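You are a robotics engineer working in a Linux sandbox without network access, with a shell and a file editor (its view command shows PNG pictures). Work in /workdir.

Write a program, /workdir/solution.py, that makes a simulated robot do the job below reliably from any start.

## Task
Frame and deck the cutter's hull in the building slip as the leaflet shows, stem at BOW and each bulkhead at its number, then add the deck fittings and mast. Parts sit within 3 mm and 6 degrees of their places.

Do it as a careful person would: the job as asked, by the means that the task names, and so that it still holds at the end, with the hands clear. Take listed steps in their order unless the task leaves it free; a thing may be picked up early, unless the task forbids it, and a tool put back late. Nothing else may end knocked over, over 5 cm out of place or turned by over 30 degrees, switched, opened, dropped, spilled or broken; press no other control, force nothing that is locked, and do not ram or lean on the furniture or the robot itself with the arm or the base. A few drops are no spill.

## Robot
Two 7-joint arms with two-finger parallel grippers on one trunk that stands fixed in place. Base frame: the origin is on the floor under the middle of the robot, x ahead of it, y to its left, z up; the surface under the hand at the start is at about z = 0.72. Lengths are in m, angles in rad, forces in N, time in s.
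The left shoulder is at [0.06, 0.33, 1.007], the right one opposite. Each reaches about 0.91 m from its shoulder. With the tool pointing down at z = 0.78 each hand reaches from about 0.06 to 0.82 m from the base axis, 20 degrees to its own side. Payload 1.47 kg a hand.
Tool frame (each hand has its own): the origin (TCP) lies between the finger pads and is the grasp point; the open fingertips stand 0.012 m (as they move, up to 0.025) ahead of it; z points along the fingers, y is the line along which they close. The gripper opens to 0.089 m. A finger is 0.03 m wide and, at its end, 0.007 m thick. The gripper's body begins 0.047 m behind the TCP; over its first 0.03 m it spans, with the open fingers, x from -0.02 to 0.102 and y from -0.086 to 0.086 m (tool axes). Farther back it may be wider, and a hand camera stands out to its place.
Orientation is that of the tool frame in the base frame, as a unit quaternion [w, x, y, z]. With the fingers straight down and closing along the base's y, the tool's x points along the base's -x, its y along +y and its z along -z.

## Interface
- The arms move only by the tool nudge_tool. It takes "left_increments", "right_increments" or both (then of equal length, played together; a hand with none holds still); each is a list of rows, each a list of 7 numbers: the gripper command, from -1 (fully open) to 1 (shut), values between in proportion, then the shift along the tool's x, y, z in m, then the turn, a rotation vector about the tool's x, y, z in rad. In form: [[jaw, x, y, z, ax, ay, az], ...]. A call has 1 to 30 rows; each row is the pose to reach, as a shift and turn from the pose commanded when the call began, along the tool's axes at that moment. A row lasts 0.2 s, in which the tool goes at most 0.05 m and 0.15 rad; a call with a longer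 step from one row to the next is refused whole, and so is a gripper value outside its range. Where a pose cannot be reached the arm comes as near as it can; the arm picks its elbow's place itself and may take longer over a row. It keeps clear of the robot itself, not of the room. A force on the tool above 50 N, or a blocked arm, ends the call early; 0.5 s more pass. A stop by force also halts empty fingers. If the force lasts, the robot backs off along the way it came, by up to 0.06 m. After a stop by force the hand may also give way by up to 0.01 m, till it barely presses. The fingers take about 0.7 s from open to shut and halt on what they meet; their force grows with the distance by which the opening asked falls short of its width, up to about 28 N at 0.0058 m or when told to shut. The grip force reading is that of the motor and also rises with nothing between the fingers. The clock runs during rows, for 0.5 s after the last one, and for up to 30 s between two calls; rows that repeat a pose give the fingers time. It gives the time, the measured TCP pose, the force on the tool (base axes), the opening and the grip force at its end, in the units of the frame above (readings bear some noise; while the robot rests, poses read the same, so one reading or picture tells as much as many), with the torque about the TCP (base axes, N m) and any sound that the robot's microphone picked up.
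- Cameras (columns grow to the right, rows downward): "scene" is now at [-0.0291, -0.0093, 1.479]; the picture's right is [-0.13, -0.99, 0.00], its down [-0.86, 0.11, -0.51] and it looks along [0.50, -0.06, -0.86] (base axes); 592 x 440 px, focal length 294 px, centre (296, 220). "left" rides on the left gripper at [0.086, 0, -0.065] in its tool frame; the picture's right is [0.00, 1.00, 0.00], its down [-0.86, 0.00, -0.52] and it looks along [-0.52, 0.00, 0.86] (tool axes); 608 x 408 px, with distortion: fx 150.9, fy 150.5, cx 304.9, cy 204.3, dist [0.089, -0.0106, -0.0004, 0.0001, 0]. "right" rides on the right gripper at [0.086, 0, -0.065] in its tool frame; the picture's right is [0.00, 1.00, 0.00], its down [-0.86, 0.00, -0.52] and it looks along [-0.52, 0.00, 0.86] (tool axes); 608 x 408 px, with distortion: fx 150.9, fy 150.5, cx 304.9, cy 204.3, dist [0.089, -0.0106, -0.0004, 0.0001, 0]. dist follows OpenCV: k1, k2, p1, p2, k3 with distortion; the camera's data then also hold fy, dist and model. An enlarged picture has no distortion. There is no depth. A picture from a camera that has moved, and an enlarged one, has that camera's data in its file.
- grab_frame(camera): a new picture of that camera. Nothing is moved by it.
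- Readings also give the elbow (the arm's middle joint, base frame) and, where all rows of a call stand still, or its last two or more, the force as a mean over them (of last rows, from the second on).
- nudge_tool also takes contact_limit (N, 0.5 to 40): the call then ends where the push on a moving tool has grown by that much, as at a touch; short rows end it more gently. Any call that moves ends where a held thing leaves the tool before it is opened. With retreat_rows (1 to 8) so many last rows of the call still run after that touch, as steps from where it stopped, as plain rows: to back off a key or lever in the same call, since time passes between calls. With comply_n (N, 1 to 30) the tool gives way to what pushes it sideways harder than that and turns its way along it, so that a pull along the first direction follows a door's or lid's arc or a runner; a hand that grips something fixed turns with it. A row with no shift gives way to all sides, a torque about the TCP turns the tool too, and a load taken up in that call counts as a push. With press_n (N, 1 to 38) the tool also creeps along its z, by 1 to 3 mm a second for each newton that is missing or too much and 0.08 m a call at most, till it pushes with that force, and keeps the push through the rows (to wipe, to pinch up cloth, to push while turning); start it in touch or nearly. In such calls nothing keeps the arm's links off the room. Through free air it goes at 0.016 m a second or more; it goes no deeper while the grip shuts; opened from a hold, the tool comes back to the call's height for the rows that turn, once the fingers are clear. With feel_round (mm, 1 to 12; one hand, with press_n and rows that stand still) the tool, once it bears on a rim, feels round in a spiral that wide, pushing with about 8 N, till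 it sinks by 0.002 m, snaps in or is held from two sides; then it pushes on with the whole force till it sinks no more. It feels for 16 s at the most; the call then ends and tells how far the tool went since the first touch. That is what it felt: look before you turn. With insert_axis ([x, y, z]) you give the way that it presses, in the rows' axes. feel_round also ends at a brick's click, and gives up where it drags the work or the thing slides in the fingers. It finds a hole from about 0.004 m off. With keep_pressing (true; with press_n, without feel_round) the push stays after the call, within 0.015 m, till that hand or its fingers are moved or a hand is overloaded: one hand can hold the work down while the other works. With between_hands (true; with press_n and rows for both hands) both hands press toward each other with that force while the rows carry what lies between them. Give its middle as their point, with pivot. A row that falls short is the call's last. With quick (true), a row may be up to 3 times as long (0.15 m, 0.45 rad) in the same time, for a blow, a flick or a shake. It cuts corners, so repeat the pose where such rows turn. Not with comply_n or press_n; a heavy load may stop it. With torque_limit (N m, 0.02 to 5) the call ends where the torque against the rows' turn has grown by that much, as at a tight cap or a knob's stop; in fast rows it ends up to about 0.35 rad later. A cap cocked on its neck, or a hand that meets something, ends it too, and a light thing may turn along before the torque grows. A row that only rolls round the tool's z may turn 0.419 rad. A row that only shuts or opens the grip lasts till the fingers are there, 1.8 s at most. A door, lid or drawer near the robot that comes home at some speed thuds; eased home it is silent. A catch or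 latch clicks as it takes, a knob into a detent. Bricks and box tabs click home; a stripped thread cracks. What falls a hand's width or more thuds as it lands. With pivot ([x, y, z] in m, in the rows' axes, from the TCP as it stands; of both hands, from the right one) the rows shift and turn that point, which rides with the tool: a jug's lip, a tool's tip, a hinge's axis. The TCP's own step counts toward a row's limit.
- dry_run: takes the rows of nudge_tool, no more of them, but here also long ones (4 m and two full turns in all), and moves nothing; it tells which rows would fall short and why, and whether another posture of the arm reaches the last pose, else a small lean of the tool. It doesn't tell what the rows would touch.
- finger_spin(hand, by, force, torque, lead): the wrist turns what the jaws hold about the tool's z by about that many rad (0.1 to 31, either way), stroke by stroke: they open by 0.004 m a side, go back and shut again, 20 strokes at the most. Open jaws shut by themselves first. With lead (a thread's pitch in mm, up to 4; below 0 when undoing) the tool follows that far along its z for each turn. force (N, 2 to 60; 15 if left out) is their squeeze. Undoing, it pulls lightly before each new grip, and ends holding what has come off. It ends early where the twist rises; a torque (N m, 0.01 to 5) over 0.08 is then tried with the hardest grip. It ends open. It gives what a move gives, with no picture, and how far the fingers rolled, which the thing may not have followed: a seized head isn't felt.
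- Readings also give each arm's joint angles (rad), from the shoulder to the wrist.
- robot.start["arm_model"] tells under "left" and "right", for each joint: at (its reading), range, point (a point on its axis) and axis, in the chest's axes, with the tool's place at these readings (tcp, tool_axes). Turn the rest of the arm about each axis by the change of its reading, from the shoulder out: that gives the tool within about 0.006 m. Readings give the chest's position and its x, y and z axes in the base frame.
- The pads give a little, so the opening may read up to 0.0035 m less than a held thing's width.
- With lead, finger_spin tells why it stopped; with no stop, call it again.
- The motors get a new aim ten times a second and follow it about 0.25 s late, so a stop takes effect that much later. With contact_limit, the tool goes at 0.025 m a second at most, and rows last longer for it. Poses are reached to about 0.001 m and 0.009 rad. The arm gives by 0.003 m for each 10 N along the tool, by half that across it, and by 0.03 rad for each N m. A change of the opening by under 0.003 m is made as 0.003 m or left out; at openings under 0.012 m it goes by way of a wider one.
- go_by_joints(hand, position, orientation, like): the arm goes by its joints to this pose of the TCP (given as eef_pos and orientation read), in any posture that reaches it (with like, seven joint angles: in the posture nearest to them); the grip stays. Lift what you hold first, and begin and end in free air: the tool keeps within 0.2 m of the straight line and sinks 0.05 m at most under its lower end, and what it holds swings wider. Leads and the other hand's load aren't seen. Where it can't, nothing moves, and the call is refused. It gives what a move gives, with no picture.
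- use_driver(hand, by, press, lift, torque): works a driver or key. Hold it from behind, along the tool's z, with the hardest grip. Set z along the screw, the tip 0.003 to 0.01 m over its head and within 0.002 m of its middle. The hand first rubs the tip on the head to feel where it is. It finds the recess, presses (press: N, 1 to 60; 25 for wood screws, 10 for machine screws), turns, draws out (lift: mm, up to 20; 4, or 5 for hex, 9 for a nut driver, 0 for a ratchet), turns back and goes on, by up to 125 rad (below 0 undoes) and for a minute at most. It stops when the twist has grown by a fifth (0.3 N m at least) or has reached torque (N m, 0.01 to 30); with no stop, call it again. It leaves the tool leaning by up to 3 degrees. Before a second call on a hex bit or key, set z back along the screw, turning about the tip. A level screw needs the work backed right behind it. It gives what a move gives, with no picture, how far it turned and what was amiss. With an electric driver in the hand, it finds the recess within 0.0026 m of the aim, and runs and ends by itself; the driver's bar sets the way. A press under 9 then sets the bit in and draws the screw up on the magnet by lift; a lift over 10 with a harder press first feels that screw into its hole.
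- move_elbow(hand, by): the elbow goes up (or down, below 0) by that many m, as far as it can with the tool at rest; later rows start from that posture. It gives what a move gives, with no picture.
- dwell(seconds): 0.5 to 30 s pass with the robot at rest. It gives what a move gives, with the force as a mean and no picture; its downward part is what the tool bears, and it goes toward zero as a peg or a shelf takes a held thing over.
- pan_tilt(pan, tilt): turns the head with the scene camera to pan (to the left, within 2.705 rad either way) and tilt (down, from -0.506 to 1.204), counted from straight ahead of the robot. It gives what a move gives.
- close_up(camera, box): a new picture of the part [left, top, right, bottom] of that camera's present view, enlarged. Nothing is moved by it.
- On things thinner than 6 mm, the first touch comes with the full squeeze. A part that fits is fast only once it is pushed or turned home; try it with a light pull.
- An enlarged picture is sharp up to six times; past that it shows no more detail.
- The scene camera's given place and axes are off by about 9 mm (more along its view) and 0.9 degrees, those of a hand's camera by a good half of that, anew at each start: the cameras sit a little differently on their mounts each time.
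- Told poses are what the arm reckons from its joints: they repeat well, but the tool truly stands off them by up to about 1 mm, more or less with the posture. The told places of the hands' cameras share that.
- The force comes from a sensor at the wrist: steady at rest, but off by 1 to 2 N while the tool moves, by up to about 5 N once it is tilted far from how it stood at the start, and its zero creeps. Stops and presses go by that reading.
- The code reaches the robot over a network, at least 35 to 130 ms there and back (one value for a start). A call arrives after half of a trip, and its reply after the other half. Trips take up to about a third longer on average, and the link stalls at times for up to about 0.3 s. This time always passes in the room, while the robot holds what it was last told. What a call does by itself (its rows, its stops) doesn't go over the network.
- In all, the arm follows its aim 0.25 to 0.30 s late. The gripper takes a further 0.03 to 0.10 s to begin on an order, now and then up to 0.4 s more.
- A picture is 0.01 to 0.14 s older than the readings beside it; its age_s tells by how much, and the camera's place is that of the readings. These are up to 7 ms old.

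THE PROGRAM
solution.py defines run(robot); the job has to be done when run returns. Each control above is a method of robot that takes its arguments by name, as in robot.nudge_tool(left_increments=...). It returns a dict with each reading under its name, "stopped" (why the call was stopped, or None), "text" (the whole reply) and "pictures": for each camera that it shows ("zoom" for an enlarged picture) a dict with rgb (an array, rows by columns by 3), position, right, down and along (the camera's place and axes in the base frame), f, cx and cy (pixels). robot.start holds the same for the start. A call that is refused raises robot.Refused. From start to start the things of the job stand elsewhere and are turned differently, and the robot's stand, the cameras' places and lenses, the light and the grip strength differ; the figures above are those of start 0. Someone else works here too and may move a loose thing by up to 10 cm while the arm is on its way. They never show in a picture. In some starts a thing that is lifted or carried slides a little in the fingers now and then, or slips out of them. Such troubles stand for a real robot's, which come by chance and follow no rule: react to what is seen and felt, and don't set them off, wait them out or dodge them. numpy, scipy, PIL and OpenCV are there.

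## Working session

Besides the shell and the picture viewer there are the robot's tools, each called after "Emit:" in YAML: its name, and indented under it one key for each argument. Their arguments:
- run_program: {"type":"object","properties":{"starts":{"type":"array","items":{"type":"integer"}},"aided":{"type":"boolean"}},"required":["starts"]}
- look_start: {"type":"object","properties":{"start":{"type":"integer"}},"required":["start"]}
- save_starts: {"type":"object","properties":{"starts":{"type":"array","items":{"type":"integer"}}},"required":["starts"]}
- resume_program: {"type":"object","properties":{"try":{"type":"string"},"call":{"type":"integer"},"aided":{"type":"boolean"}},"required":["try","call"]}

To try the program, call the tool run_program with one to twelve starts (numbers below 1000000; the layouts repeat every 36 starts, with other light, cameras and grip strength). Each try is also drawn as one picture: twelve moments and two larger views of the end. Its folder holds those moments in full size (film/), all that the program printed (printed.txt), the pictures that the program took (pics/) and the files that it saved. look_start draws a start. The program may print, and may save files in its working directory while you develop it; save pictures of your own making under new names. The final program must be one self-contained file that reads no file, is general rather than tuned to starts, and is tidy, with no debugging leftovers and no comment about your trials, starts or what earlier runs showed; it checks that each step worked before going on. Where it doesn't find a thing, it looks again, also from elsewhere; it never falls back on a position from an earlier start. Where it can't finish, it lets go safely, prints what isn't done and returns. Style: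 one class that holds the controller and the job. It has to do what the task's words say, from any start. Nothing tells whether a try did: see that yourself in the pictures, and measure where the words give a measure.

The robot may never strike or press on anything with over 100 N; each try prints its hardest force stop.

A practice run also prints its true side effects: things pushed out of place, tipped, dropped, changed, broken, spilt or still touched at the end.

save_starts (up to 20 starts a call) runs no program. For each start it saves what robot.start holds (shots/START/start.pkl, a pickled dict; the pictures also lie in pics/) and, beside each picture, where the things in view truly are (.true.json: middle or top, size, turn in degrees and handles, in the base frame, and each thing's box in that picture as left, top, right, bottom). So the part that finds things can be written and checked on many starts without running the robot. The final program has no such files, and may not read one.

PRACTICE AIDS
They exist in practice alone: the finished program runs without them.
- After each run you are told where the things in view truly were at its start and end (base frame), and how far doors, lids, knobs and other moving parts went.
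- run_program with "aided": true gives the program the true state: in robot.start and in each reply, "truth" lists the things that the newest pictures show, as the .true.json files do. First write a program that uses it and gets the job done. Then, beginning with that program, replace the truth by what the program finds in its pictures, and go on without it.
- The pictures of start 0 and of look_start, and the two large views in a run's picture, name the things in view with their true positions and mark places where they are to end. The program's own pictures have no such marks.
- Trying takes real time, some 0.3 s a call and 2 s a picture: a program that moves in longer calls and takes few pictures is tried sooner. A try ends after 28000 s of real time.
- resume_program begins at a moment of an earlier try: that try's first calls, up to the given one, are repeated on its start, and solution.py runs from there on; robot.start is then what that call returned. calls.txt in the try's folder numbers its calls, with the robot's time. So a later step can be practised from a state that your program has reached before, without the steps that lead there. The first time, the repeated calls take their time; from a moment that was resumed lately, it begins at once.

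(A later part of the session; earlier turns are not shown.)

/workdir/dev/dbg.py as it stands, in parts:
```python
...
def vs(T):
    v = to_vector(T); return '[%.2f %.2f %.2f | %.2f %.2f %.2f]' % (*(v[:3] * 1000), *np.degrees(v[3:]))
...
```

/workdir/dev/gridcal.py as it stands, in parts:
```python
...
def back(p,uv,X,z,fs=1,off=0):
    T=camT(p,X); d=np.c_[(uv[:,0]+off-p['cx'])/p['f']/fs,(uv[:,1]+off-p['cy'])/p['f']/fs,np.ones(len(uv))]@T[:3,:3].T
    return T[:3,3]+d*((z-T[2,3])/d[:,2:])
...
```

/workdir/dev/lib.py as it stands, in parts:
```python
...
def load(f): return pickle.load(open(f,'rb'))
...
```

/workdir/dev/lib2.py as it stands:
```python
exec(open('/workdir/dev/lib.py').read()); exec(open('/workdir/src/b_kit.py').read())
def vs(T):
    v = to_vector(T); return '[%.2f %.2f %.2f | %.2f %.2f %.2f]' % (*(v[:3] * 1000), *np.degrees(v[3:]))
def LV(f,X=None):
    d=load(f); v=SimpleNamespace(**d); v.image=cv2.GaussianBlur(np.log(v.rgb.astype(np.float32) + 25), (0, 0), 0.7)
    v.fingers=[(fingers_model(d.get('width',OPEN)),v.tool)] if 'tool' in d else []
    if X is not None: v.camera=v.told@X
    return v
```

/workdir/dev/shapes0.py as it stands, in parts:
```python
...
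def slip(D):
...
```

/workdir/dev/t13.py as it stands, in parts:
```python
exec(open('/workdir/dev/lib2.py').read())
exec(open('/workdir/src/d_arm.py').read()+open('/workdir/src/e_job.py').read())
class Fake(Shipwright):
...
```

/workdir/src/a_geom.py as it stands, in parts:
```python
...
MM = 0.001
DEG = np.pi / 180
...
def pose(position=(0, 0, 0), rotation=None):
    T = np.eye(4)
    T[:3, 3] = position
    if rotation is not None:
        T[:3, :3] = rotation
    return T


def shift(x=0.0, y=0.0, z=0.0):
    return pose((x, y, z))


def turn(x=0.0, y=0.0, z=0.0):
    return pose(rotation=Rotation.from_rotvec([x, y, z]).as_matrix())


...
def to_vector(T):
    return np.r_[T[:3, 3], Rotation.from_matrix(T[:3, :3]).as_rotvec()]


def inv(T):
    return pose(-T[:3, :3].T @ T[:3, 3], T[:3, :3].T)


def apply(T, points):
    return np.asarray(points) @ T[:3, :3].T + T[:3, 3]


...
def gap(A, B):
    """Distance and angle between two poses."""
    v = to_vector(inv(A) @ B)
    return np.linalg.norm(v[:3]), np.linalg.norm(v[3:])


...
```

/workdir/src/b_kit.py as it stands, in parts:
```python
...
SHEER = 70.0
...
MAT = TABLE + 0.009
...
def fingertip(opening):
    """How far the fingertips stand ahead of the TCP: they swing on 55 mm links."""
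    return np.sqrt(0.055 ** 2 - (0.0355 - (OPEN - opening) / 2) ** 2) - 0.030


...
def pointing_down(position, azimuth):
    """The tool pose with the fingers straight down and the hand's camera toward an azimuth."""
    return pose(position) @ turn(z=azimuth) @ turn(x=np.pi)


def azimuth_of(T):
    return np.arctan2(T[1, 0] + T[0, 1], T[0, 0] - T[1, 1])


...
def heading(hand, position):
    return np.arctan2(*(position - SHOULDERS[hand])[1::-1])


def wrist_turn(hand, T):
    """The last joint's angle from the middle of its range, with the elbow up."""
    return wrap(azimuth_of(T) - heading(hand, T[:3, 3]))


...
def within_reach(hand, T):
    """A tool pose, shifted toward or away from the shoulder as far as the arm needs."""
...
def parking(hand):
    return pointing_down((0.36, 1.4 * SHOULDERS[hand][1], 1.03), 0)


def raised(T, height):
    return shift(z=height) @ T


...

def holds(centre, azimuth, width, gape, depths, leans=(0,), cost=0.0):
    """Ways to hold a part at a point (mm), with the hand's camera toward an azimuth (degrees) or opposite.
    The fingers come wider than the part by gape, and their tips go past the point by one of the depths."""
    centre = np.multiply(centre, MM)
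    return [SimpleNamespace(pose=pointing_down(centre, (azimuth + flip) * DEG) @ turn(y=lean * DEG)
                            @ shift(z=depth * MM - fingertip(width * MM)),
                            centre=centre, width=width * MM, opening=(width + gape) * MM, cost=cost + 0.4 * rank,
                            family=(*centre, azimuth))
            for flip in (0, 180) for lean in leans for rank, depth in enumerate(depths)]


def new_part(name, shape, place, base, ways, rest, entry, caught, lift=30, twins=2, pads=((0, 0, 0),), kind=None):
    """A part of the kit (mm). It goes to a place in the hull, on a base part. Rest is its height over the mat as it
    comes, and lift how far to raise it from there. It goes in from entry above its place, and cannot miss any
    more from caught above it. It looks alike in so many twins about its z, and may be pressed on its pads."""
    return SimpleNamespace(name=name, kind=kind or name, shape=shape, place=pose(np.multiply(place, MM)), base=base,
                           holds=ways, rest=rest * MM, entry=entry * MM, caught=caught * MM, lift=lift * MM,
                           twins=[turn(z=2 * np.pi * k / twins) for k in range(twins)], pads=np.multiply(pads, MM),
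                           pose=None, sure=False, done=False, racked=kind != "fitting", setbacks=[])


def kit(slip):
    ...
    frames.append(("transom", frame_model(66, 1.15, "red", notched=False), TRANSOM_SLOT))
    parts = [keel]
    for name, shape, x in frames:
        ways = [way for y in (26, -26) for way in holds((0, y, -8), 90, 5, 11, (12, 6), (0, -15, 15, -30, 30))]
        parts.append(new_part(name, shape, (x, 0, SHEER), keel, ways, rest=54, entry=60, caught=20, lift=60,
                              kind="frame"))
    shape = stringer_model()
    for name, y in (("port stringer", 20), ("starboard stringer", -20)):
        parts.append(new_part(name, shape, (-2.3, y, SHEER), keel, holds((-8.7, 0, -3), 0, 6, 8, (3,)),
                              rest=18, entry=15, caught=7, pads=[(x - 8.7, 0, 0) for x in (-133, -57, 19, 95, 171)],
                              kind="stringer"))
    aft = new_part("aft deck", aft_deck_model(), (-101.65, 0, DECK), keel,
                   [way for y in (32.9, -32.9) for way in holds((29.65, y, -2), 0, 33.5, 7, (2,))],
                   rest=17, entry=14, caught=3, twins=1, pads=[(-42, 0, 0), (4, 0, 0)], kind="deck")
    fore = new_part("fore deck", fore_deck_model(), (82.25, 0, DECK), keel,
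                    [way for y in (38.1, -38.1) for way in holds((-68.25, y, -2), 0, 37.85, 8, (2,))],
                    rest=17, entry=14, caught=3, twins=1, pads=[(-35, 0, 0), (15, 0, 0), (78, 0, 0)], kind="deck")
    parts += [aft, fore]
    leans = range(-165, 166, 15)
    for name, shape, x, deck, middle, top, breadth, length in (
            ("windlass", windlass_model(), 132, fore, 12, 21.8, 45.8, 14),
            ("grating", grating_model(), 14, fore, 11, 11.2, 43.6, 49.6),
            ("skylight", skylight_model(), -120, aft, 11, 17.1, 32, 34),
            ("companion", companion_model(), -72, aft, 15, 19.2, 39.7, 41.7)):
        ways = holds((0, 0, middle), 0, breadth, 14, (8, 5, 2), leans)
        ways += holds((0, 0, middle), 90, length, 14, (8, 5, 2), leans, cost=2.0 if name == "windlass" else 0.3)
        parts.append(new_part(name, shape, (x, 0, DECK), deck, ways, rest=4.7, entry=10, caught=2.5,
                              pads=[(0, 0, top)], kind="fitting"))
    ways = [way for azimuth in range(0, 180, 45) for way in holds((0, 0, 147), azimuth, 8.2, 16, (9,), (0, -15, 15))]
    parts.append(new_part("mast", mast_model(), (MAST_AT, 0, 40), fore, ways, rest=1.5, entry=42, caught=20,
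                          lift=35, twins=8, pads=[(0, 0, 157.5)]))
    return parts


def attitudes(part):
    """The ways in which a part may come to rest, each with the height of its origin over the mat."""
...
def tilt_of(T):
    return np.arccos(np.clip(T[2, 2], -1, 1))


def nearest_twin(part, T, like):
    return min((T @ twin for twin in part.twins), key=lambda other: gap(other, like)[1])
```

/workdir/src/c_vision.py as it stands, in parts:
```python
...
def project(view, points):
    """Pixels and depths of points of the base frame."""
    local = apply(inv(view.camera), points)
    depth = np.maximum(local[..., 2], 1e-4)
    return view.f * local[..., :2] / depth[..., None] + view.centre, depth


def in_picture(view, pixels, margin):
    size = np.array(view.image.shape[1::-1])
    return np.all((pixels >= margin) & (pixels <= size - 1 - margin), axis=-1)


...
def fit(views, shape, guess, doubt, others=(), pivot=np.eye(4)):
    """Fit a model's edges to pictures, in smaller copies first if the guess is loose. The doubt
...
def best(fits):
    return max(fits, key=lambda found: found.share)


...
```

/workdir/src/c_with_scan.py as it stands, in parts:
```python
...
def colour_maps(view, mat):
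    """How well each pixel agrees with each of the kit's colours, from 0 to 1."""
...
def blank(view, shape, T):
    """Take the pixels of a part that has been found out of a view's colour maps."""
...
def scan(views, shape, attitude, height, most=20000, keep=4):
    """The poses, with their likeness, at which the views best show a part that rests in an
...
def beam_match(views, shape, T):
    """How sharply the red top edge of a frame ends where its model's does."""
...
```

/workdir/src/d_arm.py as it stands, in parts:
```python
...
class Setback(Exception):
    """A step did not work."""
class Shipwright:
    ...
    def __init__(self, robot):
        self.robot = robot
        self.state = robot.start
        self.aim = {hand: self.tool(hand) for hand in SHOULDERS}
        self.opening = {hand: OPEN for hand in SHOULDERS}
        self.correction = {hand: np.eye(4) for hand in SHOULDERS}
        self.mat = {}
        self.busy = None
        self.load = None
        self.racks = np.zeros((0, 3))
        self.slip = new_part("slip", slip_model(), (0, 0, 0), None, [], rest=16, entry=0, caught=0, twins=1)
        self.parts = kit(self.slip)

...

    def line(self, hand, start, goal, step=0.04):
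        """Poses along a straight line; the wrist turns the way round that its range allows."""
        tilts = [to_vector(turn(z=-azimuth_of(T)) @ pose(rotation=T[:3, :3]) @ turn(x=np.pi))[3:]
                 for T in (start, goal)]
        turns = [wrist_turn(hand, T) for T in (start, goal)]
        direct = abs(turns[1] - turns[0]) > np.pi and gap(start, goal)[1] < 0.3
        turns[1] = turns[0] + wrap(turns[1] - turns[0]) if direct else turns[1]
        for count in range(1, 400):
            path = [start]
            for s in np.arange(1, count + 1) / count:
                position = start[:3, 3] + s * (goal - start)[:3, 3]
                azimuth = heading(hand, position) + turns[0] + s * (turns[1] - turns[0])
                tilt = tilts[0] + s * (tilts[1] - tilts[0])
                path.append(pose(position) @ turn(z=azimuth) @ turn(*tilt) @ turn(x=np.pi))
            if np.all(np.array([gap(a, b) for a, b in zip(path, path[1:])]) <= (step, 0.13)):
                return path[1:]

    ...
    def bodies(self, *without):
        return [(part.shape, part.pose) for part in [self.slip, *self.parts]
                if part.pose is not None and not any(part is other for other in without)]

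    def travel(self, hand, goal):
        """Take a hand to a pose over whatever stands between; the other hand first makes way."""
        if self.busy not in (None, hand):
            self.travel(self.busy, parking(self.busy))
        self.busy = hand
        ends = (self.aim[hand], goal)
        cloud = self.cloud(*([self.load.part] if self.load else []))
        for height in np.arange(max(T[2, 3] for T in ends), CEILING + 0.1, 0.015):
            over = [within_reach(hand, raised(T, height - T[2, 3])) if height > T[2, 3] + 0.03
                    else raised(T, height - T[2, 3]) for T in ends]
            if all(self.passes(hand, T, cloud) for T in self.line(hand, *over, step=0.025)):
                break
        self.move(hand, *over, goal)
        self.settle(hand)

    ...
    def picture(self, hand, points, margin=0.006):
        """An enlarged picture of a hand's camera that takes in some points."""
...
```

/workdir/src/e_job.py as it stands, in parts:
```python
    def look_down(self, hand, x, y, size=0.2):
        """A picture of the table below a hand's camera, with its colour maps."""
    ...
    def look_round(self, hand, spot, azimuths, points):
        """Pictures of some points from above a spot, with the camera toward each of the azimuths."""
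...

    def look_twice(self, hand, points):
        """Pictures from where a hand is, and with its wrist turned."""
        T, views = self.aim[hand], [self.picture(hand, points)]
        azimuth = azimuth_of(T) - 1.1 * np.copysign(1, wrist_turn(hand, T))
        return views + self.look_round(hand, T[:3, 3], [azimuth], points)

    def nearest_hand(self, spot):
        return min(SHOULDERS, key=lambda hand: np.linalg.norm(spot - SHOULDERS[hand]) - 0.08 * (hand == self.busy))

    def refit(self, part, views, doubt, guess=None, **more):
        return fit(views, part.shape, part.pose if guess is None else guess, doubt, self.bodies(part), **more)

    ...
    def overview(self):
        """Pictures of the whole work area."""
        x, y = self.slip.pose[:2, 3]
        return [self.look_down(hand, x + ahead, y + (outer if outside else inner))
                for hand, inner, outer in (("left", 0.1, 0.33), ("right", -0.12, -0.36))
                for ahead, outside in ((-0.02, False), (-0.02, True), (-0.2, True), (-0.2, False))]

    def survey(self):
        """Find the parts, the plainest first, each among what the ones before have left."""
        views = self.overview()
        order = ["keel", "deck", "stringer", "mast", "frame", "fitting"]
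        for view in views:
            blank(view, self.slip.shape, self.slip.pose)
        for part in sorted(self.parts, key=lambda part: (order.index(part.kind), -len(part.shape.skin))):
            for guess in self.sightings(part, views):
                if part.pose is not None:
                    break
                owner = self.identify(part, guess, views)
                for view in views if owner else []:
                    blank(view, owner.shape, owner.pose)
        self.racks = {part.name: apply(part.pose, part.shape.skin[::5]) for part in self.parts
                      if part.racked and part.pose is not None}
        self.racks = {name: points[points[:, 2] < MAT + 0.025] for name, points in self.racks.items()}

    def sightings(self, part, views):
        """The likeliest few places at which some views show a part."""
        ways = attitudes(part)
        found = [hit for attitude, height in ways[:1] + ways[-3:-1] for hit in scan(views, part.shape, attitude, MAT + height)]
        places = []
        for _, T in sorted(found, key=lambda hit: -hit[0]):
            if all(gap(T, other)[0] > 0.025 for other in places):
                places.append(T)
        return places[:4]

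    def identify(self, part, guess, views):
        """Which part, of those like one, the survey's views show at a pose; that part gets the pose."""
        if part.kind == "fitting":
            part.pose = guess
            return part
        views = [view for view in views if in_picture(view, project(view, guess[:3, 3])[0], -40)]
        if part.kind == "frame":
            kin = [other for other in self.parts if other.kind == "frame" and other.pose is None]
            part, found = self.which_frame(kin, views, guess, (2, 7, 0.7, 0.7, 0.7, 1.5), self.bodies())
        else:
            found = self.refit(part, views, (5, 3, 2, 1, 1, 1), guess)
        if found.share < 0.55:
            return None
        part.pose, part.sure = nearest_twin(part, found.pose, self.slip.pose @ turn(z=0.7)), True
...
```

View /workdir/pics/m.png

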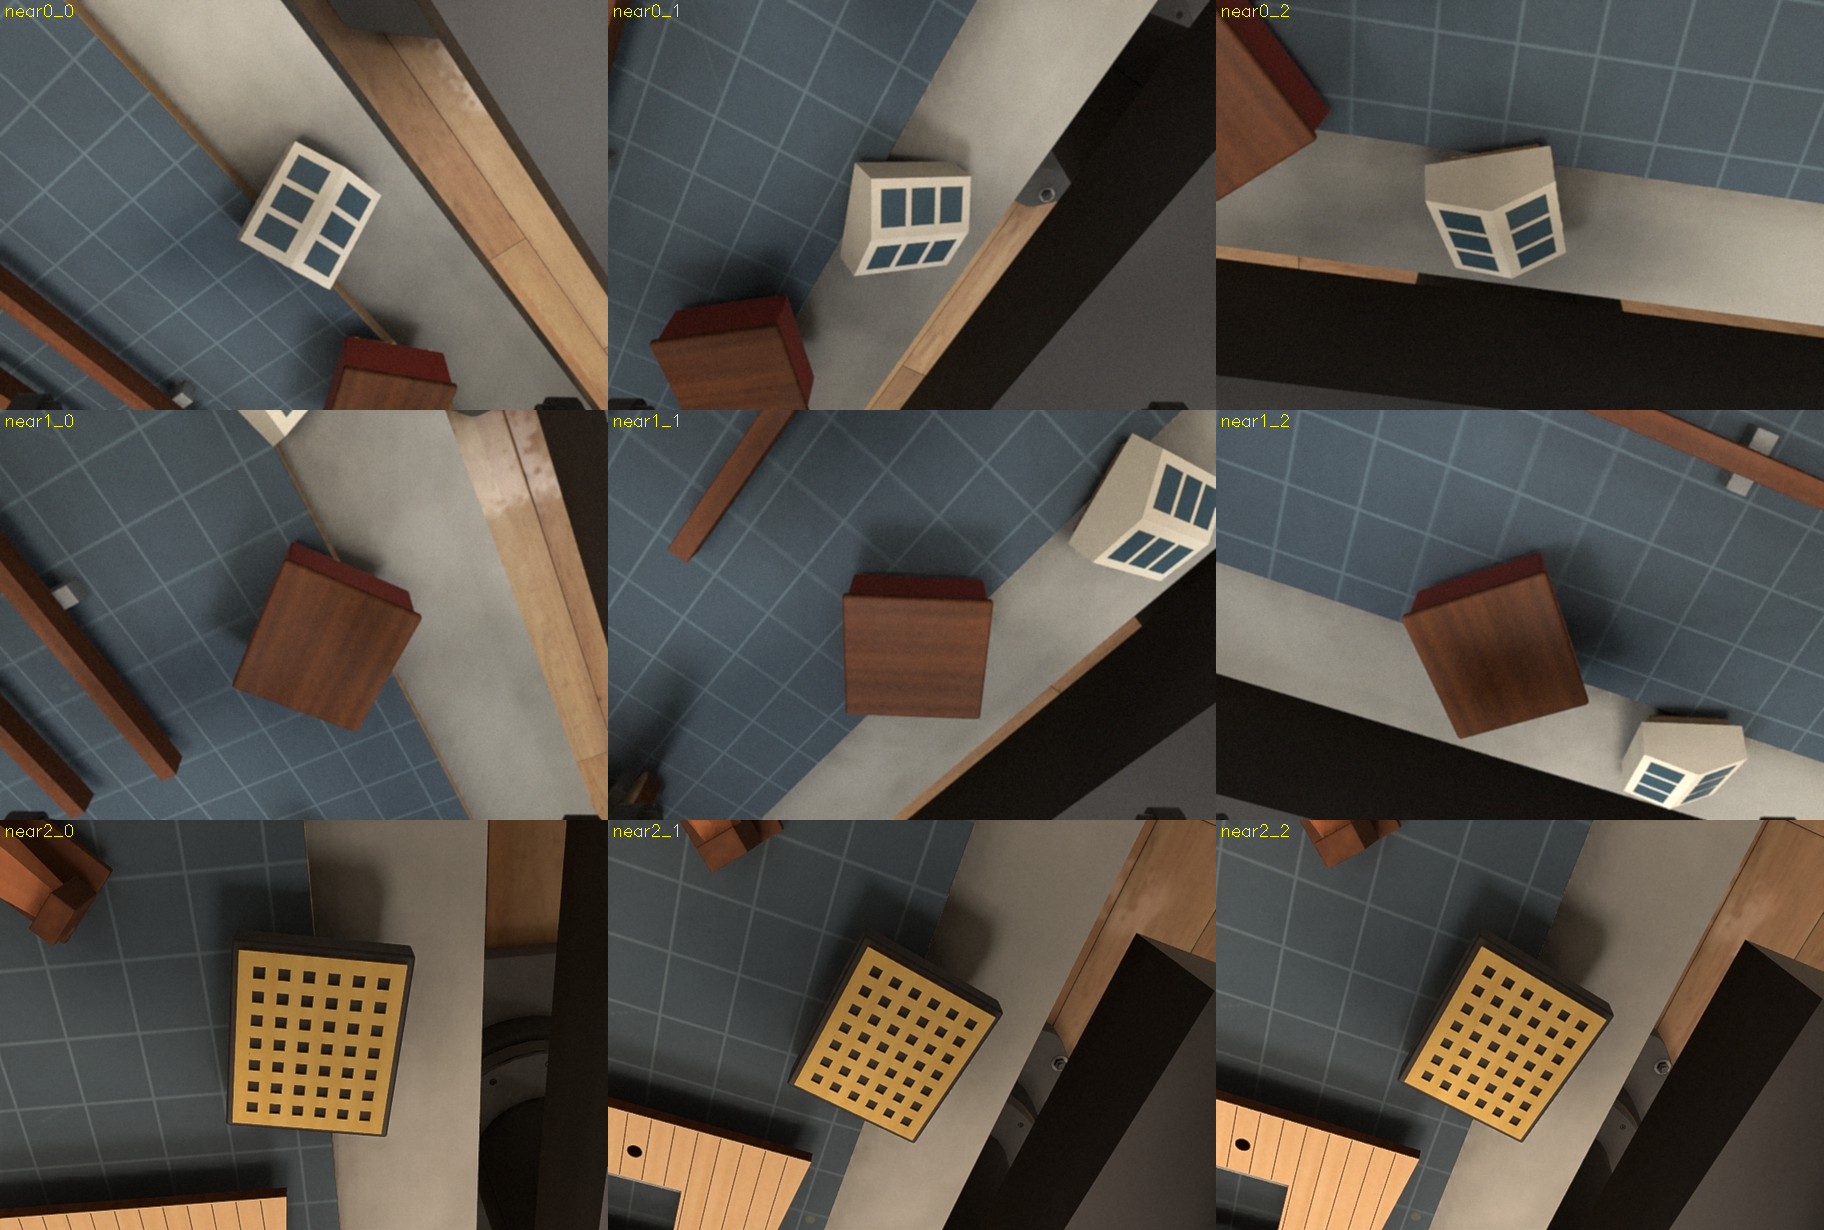

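```bash
cd /workdir; python3 - <<'E'
import re
s=open('src/b_kit.py').read()
old=s[s.index('def holds('):s.index('def new_part')]
new='''def holds(centre, azimuth, width, gape, depths, leans=(0,), sides=(0,), cost=0.0):
    """Ways to hold a part at a point (mm), with the hand's camera toward an azimuth (degrees) or opposite.
    The fingers come wider than the part by gape, and their tips go past the point by one of the depths."""
    centre = np.multiply(centre, MM)
    return [SimpleNamespace(pose=pointing_down(centre, (azimuth + flip) * DEG) @ turn(y=lean * DEG)
                            @ shift(x=side * MM, z=depth * MM - fingertip(width * MM)),
                            width=width * MM, opening=(width + gape) * MM, cost=cost + 0.4 * rank + 0.1 * abs(side),
                            family=(*centre, azimuth))
            for flip in (0, 180) for lean in leans for rank, depth in enumerate(depths) for side in sides]


'''
s=s.replace(old,new)
s=s.replace('''        parts.append(new_part(name, shape, (-2.3, y, SHEER), keel, holds((-8.7, 0, -3), 0, 6, 8, (3,)),
                              rest=18,''','''        parts.append(new_part(name, shape, (-2.3, y, SHEER), keel, holds((29.3, 0, -3), 0, 6, 8, (3,)),
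                              rest=18,''')
s=s.replace('''        ways = holds((0, 0, middle), 0, breadth, 14, (8, 5, 2), leans)
        ways += holds((0, 0, middle), 90, length, 14, (8, 5, 2), leans, cost=2.0 if name == "windlass" else 0.3)
''','''        ways = holds((0, 0, middle), 0, breadth, 14, (8, 5, 2), leans, (0, -8, 8))
        ways += holds((0, 0, middle), 90, length, 14, (8, 5, 2), leans, (0, -8, 8), 2.0 if name == "windlass" else 0.3)
''')
open('src/b_kit.py','w').write(s)

s=open('src/d_arm.py').read()
s=s.replace('''    def line(self, hand, start, goal, step=0.04):''','''    def line(self, hand, start, goal, step=0.04, twist=0.13):''').replace("<= (step, 0.13)","<= (step, twist)")
s=s.replace('''        if self.busy not in (None, hand):
            self.travel(self.busy, parking(self.busy))
        self.busy = hand
        ends''','''        self.engage(hand)
        ends''')
s=s.replace('''    def travel(self, hand, goal):
        """Take a hand to a pose over whatever stands between; the other hand first makes way."""''','''    def engage(self, hand):
        """Have the other hand make way for one."""
        if self.busy not in (None, hand):
            self.travel(self.busy, parking(self.busy))
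        self.busy = hand

    def can_reach(self, hand, goal):
        """Whether the robot itself reckons that a hand gets down to a pose."""
        path = [*self.line(hand, self.aim[hand], within_reach(hand, raised(goal, 0.1)), 0.1, 0.4),
                raised(goal, 0.04), goal]
        rows = [[0.0, *map(float, to_vector(inv(self.aim[hand]) @ T))] for T in path]
        return "every row is in reach" in self.robot.dry_run(**{hand + "_increments": rows})["text"]

    def travel(self, hand, goal):
        """Take a hand to a pose over whatever stands between."""''')
s=s.replace("self.racks = np.zeros((0, 3))","self.racks = {}")
open('src/d_arm.py','w').write(s)

s=open('src/e_job.py').read()
s=s[:s.index('    def survey(self):')]
s=s.replace('''    def look_twice(self, hand, points):
        """Pictures from where a hand is, and with its wrist turned."""
        T, views = self.aim[hand], [self.picture(hand, points)]
        azimuth = azimuth_of(T) - 1.1 * np.copysign(1, wrist_turn(hand, T))
        return views + self.look_round(hand, T[:3, 3], [azimuth], points)
''','''    def look_askew(self, hand, T, points):
        """A picture from about a tool pose, but with the wrist turned."""
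        azimuth = azimuth_of(T) - 1.1 * np.copysign(1, wrist_turn(hand, T))
        return self.look_round(hand, T[:3, 3], [azimuth], points)[0]
''')
s+='''    def survey(self):
        """Find the parts, the plainest first, each among what the ones before have left."""
        views = self.overview()
        order = ["keel", "deck", "stringer", "mast", "frame", "fitting"]
        self.mask(views)
        for part in sorted(self.parts, key=lambda part: (order.index(part.kind), -len(part.shape.skin))):
            for guess in self.sightings(part, views):
                owner = self.examine(part, guess) if part.kind == "fitting" else self.identify(part, guess, views)
                for view in views if owner else []:
                    blank(view, owner.shape, owner.pose)
                if owner:
                    break
        racked = {part.name: apply(part.pose, part.shape.skin[::5]) for part in self.parts
                  if part.racked and part.sure}
        self.racks = {name: points[points[:, 2] < MAT + 0.025] for name, points in racked.items()}

    def mask(self, views, *without):
        for view in views:
            for shape, T in self.bodies(*without):
                blank(view, shape, T)

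    def sightings(self, part, views):
        """The likeliest few places at which some views show a part."""
        ways = attitudes(part)
        found = [(likely - 0.15 * tilt_of(T), T) for attitude, height in ways[:1] + ways[-3:-1]
                 for likely, T in scan(views, part.shape, attitude, MAT + height)]
        places = []
        for _, T in sorted(found, key=lambda hit: -hit[0]):
            if all(gap(T, other)[0] > 0.025 for other in places):
                places.append(T)
        return places[:4]

    def identify(self, part, guess, views):
        """Which part, of those like one, the survey's views show at a pose; that part gets the pose."""
        views = [view for view in views if in_picture(view, project(view, guess[:3, 3])[0], -40)]
        if part.kind == "frame":
            kin = [other for other in self.parts if other.kind == "frame" and other.pose is None]
            part, found = self.which_frame(kin, views, guess, (2, 7, 0.7, 0.7, 0.7, 1.5), self.bodies())
        else:
            found = self.refit(part, views, (5, 3, 2, 1, 1, 1), guess)
        if found.share < 0.55:
            return None
        part.pose, part.sure = nearest_twin(part, found.pose, self.slip.pose @ turn(z=0.7)), True
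        return part

    def which_frame(self, frames, views, guess, doubt, others):
        fits = [(frame, fit(views, frame.shape, guess, doubt, others)) for frame in frames]
        return max(fits, key=lambda pair: pair[1].share + 1.5 * beam_match(views, pair[0].shape, pair[1].pose))

    def examine(self, part, guess):
        """Look closely at where a part may be. If it is there, it gets its pose and is given back."""
        corners = apply(guess, part.shape.corners)
        spot = np.r_[corners.mean(0)[:2], corners[:, 2].max() + 0.085]
        hand = self.nearest_hand(spot)
        points = np.vstack([corners + (x, y, 0) for x in (-0.02, 0.02) for y in (-0.02, 0.02)])
        views = self.look_round(hand, spot, heading(hand, spot) + np.array([-1.2, 0, 1.2]), points)
        found = self.make_out(part, hand, views)
        if found.share < 0.6:
            return None
        part.pose, part.sure = found.pose, True
        return part

    def make_out(self, part, hand, views):
        """The best fit of a part that may lie anywhere and anyhow in some close views."""
        for view in views:
            view.maps = colour_maps(view, self.mat[hand])
        self.mask(views, part)
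        hits = [scan(views, part.shape, attitude, MAT + height, 2000, 1)[0] for attitude, height in attitudes(part)]
        guesses = [T for _, T in sorted(hits, key=lambda hit: -hit[0])[:4]]
        found = best([self.refit(part, views, (3, 3, 3, 6, 6, 6), T) for T in guesses])
        return best([self.refit(part, views, (1.5, 1.5, 1.5, 3, 3, 3), found.pose @ turn(z=angle))
                     for angle in (0, np.pi / 2)])

    def find(self, part):
        """Make sure of where a part is, looking ever more widely."""
        last, part.pose = part.pose, None
        for reach in range(3):
            if reach == 0 and last is not None:
                guesses = [last]
            else:
                near = reach == 1 and last is not None
                views = [self.look_down(self.nearest_hand(last[:3, 3]), *last[:2, 3])] if near else self.overview()
                self.mask(views)
                guesses = self.sightings(part, views)
            if any(self.examine(part, guess) for guess in guesses):
                return
        raise Setback(f"the {part.name} was not found")
'''
open('src/e_job.py','w').write(s)
E
cat > dev/t15.py <<'E'
exec(open('/workdir/dev/t13.py').read().split("if __name__")[0])
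for n in sys.argv[1:]:
    w=Fake(f'runs/013_start{n}/'); w.log=[]
    for i,name in enumerate(['skylight','companion','grating','windlass']):
        if not glob.glob(w.d+f'near{i}_0.pkl'): continue
        V=[LV(w.d+f'near{i}_{j}.pkl') for j in range(3)]
        for other in ['skylight','companion','grating','windlass']:
            if other!=name and n!='15': continue
            p=[p for p in w.parts if p.name==other][0]; t=time.time(); w.log=[]
            f=w.make_out(p,V[0].hand,V); print(n,name,other,vs(f.pose),'tilt %.0f'%np.degrees(tilt_of(f.pose)),round(f.share,2),f.count,w.log,round(time.time()-t,1),flush=True)
E
(OMP_NUM_THREADS=1 python3 dev/t15.py 0 3 29 & OMP_NUM_THREADS=1 python3 dev/t15.py 15; wait) 2>&1
```

```text
15 skylight skylight [466.85 90.58 733.66 | 0.40 -0.17 75.30] tilt 0 0.9 870 ['ht 0.89', 'ht 0.89', 'ht 0.89', 'ht 0.90', 'ht 0.90', 'ht 0.31'] 4.2
0 skylight skylight [228.58 38.92 730.39 | 41.25 6.91 -157.02] tilt 29 0.77 819 ['ht 0.77', 'ht 0.77', 'ht 0.77', 'ht 0.30', 'ht 0.77', 'ht 0.27'] 4.3
15 skylight companion [493.68 169.78 743.12 | 65.85 -54.66 -82.83] tilt 77 0.42 249 ['on 0.36', 'on 0.25', 'on 0.14', 'on 0.30', 'on 0.42', 'on 0.36'] 3.2
0 companion companion [250.09 110.77 734.28 | 0.37 0.57 39.44] tilt 1 0.83 272 ['on 0.84', 'on 0.40', 'on 0.83', 'on 0.84', 'on 0.83', 'on 0.47'] 3.3
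15 skylight grating [376.89 43.94 738.11 | -12.20 -143.80 -28.85] tilt 140 0.37 161 ['ng 0.27', 'ng 0.34', 'ng 0.34', 'ng 0.30', 'ng 0.37', 'ng 0.32'] 3.0
0 grating grating [241.68 -417.55 733.96 | -0.09 0.37 -99.98] tilt 0 0.94 1391 ['ng 0.27', 'ng 0.93', 'ng 0.48', 'ng 0.30', 'ng 0.94', 'ng 0.78'] 5.1
15 skylight windlass [477.58 171.87 756.83 | 125.07 124.91 5.68] tilt 175 0.33 185 ['ss 0.27', 'ss 0.23', 'ss 0.24', 'ss 0.23', 'ss 0.28', 'ss 0.33'] 3.3
3 skylight skylight [380.42 -121.32 734.67 | 0.01 0.28 -14.47] tilt 0 0.92 882 ['ht 0.92', 'ht 0.92', 'ht 0.92', 'ht 0.26', 'ht 0.92', 'ht 0.31'] 3.4
15 companion skylight [438.23 -113.17 746.03 | -97.33 75.99 64.65] tilt 112 0.14 646 ['ht 0.12', 'ht 0.11', 'ht 0.10', 'ht 0.10', 'ht 0.14', 'ht 0.10'] 3.0
3 companion companion [354.54 -9.00 735.63 | 0.76 -0.83 -46.37] tilt 1 0.91 265 ['on 0.90', 'on 0.35', 'on 0.50', 'on 0.90', 'on 0.91', 'on 0.53'] 2.3
15 companion companion [437.21 -42.62 733.21 | -25.18 -13.11 124.01] tilt 23 0.87 392 ['on 0.85', 'on 0.86', 'on 0.51', 'on 0.85', 'on 0.87', 'on 0.51'] 2.3
15 companion grating [375.02 -102.42 732.20 | 123.99 -122.90 -5.07] tilt 174 0.32 375 ['ng 0.15', 'ng 0.32', 'ng 0.23', 'ng 0.16', 'ng 0.31', 'ng 0.32'] 2.0
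3 grating grating [406.41 -459.97 735.52 | -0.27 -0.01 177.12] tilt 0 0.94 1413 ['ng 0.94', 'ng 0.94', 'ng 0.45', 'ng 0.94', 'ng 0.94', 'ng 0.77'] 3.9
15 companion windlass [441.14 -36.46 737.08 | 19.58 9.82 31.62] tilt 22 0.29 372 ['ss 0.22', 'ss 0.28', 'ss 0.26', 'ss 0.26', 'ss 0.29', 'ss 0.18'] 2.3
15 grating skylight [375.74 -542.05 730.71 | 146.10 -103.86 2.93] tilt 178 0.27 255 ['ht 0.04', 'ht 0.15', 'ht 0.26', 'ht 0.16', 'ht 0.26', 'ht 0.27'] 2.3
3 windlass windlass [313.01 -302.91 732.60 | -139.96 12.33 102.79] tilt 107 0.89 596 ['ss 0.89', 'ss 0.35', 'ss 0.33', 'ss 0.34', 'ss 0.89', 'ss 0.29'] 2.9
15 grating companion [380.59 -641.96 739.56 | -120.77 -122.53 14.54] tilt 168 0.32 244 ['on 0.31', 'on 0.23', 'on 0.18', 'on 0.27', 'on 0.32', 'on 0.30'] 2.1
29 skylight skylight [332.67 -66.01 733.62 | -0.24 -0.17 -158.96] tilt 0 0.95 844 ['ht 0.95', 'ht 0.95', 'ht 0.95', 'ht 0.95', 'ht 0.95', 'ht 0.33'] 3.0
15 grating grating [460.79 -588.08 730.88 | 13.46 3.60 -29.81] tilt 14 0.95 1390 ['ng 0.95', 'ng 0.41', 'ng 0.32', 'ng 0.95', 'ng 0.95', 'ng 0.79'] 3.2
29 companion companion [311.90 -267.62 734.26 | 0.13 1.20 -166.22] tilt 1 0.82 242 ['on 0.82', 'on 0.48', 'on 0.82', 'on 0.48', 'on 0.82', 'on 0.55'] 3.3
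15 grating windlass [419.07 -511.30 722.78 | 21.42 6.45 -97.56] tilt 20 0.29 270 ['ss 0.18', 'ss 0.16', 'ss 0.20', 'ss 0.27', 'ss 0.29', 'ss 0.11'] 2.3
15 windlass skylight [433.70 -411.01 733.71 | -14.33 34.23 -86.78] tilt 34 0.15 357 ['ht 0.13', 'ht 0.10', 'ht 0.15', 'ht 0.09', 'ht 0.15', 'ht 0.10'] 2.4
29 grating grating [337.56 -570.19 734.25 | -0.04 -0.09 99.03] tilt 0 0.92 1408 ['ng 0.92', 'ng 0.48', 'ng 0.92', 'ng 0.75', 'ng 0.92', 'ng 0.78'] 3.3
15 windlass companion [396.49 -490.87 734.02 | -17.05 168.20 6.99] tilt 168 0.35 570 ['on 0.34', 'on 0.26', 'on 0.24', 'on 0.26', 'on 0.35', 'on 0.33'] 3.3
15 windlass grating [459.47 -571.82 749.14 | 34.87 30.46 -22.44] tilt 46 0.35 106 ['ng 0.20', 'ng 0.35', 'ng 0.25', 'ng 0.35', 'ng 0.32', 'ng 0.35'] 3.1
15 windlass windlass [413.16 -483.89 731.82 | 138.37 16.51 -101.13] tilt 108 0.84 602 ['ss 0.84', 'ss 0.35', 'ss 0.32', 'ss 0.24', 'ss 0.84', 'ss 0.30'] 4.2
```

```bash
cd /workdir; python3 - <<'E'
exec(open('/workdir/dev/lib2.py').read())
for n in (0,3,15,29):
    m,c,S=load(f'runs/013_start{n}/cal.pkl'); print(n,vs(S),{h:vs(x) for h,x in c.items()})
    t=load(f'runs/013_start{n}/truth.pkl'); print(t[0] if isinstance(t,list) else t)
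E
cat dev/e3.py | head -80
```

```text
0 [449.52 -91.84 744.92 | 0.00 0.00 -89.68] {'left': '[4.05 -1.43 -2.41 | 0.64 -0.03 -0.34]', 'right': '[-0.80 -0.54 11.49 | 0.09 0.12 0.12]'}
{'name': 'false keel', 'centre': [0.548, -0.105, 0.77], 'size': [0.386, 0.018, 0.082], 'yaw': -90.0, 'tilt': 0, 'foot_top_z': [0.729, 0.811]}
3 [549.44 -41.73 745.92 | -0.00 -0.00 -90.04] {'left': '[0.22 1.26 -5.90 | 0.61 -0.23 -0.10]', 'right': '[2.40 4.12 -4.60 | 0.38 -0.27 0.42]'}
{'name': 'false keel', 'centre': [0.648, -0.055, 0.77], 'size': [0.386, 0.018, 0.082], 'yaw': -90.0, 'tilt': 0, 'foot_top_z': [0.729, 0.811]}
15 [650.96 -141.65 745.19 | 0.00 0.00 -89.88] {'left': '[-0.30 -2.76 0.22 | 0.44 0.19 -0.04]', 'right': '[-3.51 2.93 -2.32 | 0.26 -0.17 -0.05]'}
{'name': 'false keel', 'centre': [0.748, -0.155, 0.77], 'size': [0.386, 0.018, 0.082], 'yaw': -90.0, 'tilt': 0, 'foot_top_z': [0.729, 0.811]}
29 [499.76 -241.41 745.22 | -0.00 -0.00 -90.05] {'left': '[3.56 -1.00 3.25 | 0.25 0.15 -0.41]', 'right': '[-0.60 2.99 10.49 | 0.38 -0.02 -0.24]'}
{'name': 'false keel', 'centre': [0.598, -0.255, 0.77], 'size': [0.386, 0.018, 0.082], 'yaw': -90.0, 'tilt': 0, 'foot_top_z': [0.729, 0.811]}
def run(robot):
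    w=Shipwright(robot)
    w.correction['right']=from_vector(np.array([-.72,-.98,12.6,2.8,1.79,5.66])/1000)
    w.correction['left']=from_vector(np.array([4.1,-2.04,-1.39,10.8,.05,-8.62])/1000)
    w.reset_posture('left',pointing_down([.25,.52,1.0],0))
    w.reset_posture('right',pointing_down([.2,-.62,1.0],-np.pi/2))
    w.state=robot.pan_tilt(pan=-.2,tilt=1.0); print(w.state['text'])
    keep('scene',make_view(robot.grab_frame(camera='scene')['pictures']['scene'],np.eye(4)))
    for i,y in enumerate((.15,-.1,-.38)): keep(f'scene{i}',scene_zoom(w,[.42,y,.74],.42))
    h='right'
    for name,P in(('wind',[.325,-.42,.74]),('grat',[.262,-.385,.735]),('comp',[.237,.095,.735]),('sky',[.227,.038,.735])):
        for i,(az,tilt,dist) in enumerate([(-1.57,.5,.19),(-1.57,-.3,.19),(-.7,-.3,.19),(0,-.3,.19),(.8,-.3,.19),(1.57,-.3,.19)]):
            az+=0 if P[1]<0 else .8
            T=pointing_down(P,az)@turn(y=tilt)@pose(rotation=MOUNT[:3,:3])@shift(z=-dist)@inv(MOUNT)
            if ease(h,T)<0: print('skip',name,i); continue
            if i==0: w.move(h,shift(z=.05)@T)
            ok=w.move(h,T); w.settle(h); print(name,i,ok,T[:3,3],w.state[h+'_elbow'],vs(inv(T)@w.tool(h)))
            keep(f'{name}{i}',w.picture(h,np.array(P)+[[.04,0,0],[-.04,0,0],[0,.04,0],[0,-.04,0]]),width=w.width(h))
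    w.move(h,pointing_down([.36,-.2,1.0],0))
    for i,(az,tilt) in enumerate([(-1.57,-.6),(-2.6,-.6),(1.57,-.6)]):
        P=[.54,-.365,.83]
        T=pointing_down(P,az)@turn(y=tilt)@pose(rotation=MOUNT[:3,:3])@shift(z=-.26)@inv(MOUNT)
        if ease(h,T)<0 or i==2: print('skip',i,T[:3,3]); continue
        ok=w.move(h,shift(z=1.02-T[2,3])@T,T); w.settle(h); print('mast',i,ok,T[:3,3]); keep(f'mast{i}',w.picture(h,np.array([[.54,-.365,.72],[.54,-.365,.92]])),width=w.width(h))
        w.move(h,shift(z=1.02-T[2,3])@T)
    w.move(h,pointing_down([.3,-.5,1.0],0))
    h='left'; w.state=robot.pan_tilt(pan=.25,tilt=.85)
    for k,n in enumerate([3,8,6,1,9,4,7,2,5,0]):
        B=shift(.286+.034*k,.245,.783) if n else shift(.515,.143,.783)@turn(z=np.pi/2)
        G=pointing_down([0,0,-.008+.0246],-np.pi/2)
        w.opening[h]=.02
        w.move(h,shift(z=.1)@B@G,B@G); w.settle(h); w.grip(h,0); print(n,w.width(h),w.force(h))
        w.move(h,shift(z=.03)@B@G,step=.01,contact_limit=10); w.move(h,shift(z=.15)@B@G)
        S=shift(.30,.10,1.08)@turn(y=.65)@pointing_down([0,0,0],-np.pi/2)
        ok=w.move(h,S); w.settle(h); print(ok,vs(inv(S)@w.tool(h)),w.state[h+'_elbow'])
        v=scene_zoom(w,apply(w.tool(h),[0,0,.04]),.11); keep(f'bulk{n}',v,hand=w.tool(h))
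        w.move(h,shift(z=.15)@B@G,shift(z=.04)@B@G); w.settle(h); ok=w.move(h,shift(z=.001)@B@G,step=.01,contact_limit=6); print(ok,w.state['stopped'],vs(inv(B@G)@w.tool(h)))
        w.grip(h,.02); w.move(h,shift(z=.1)@B@G)
```

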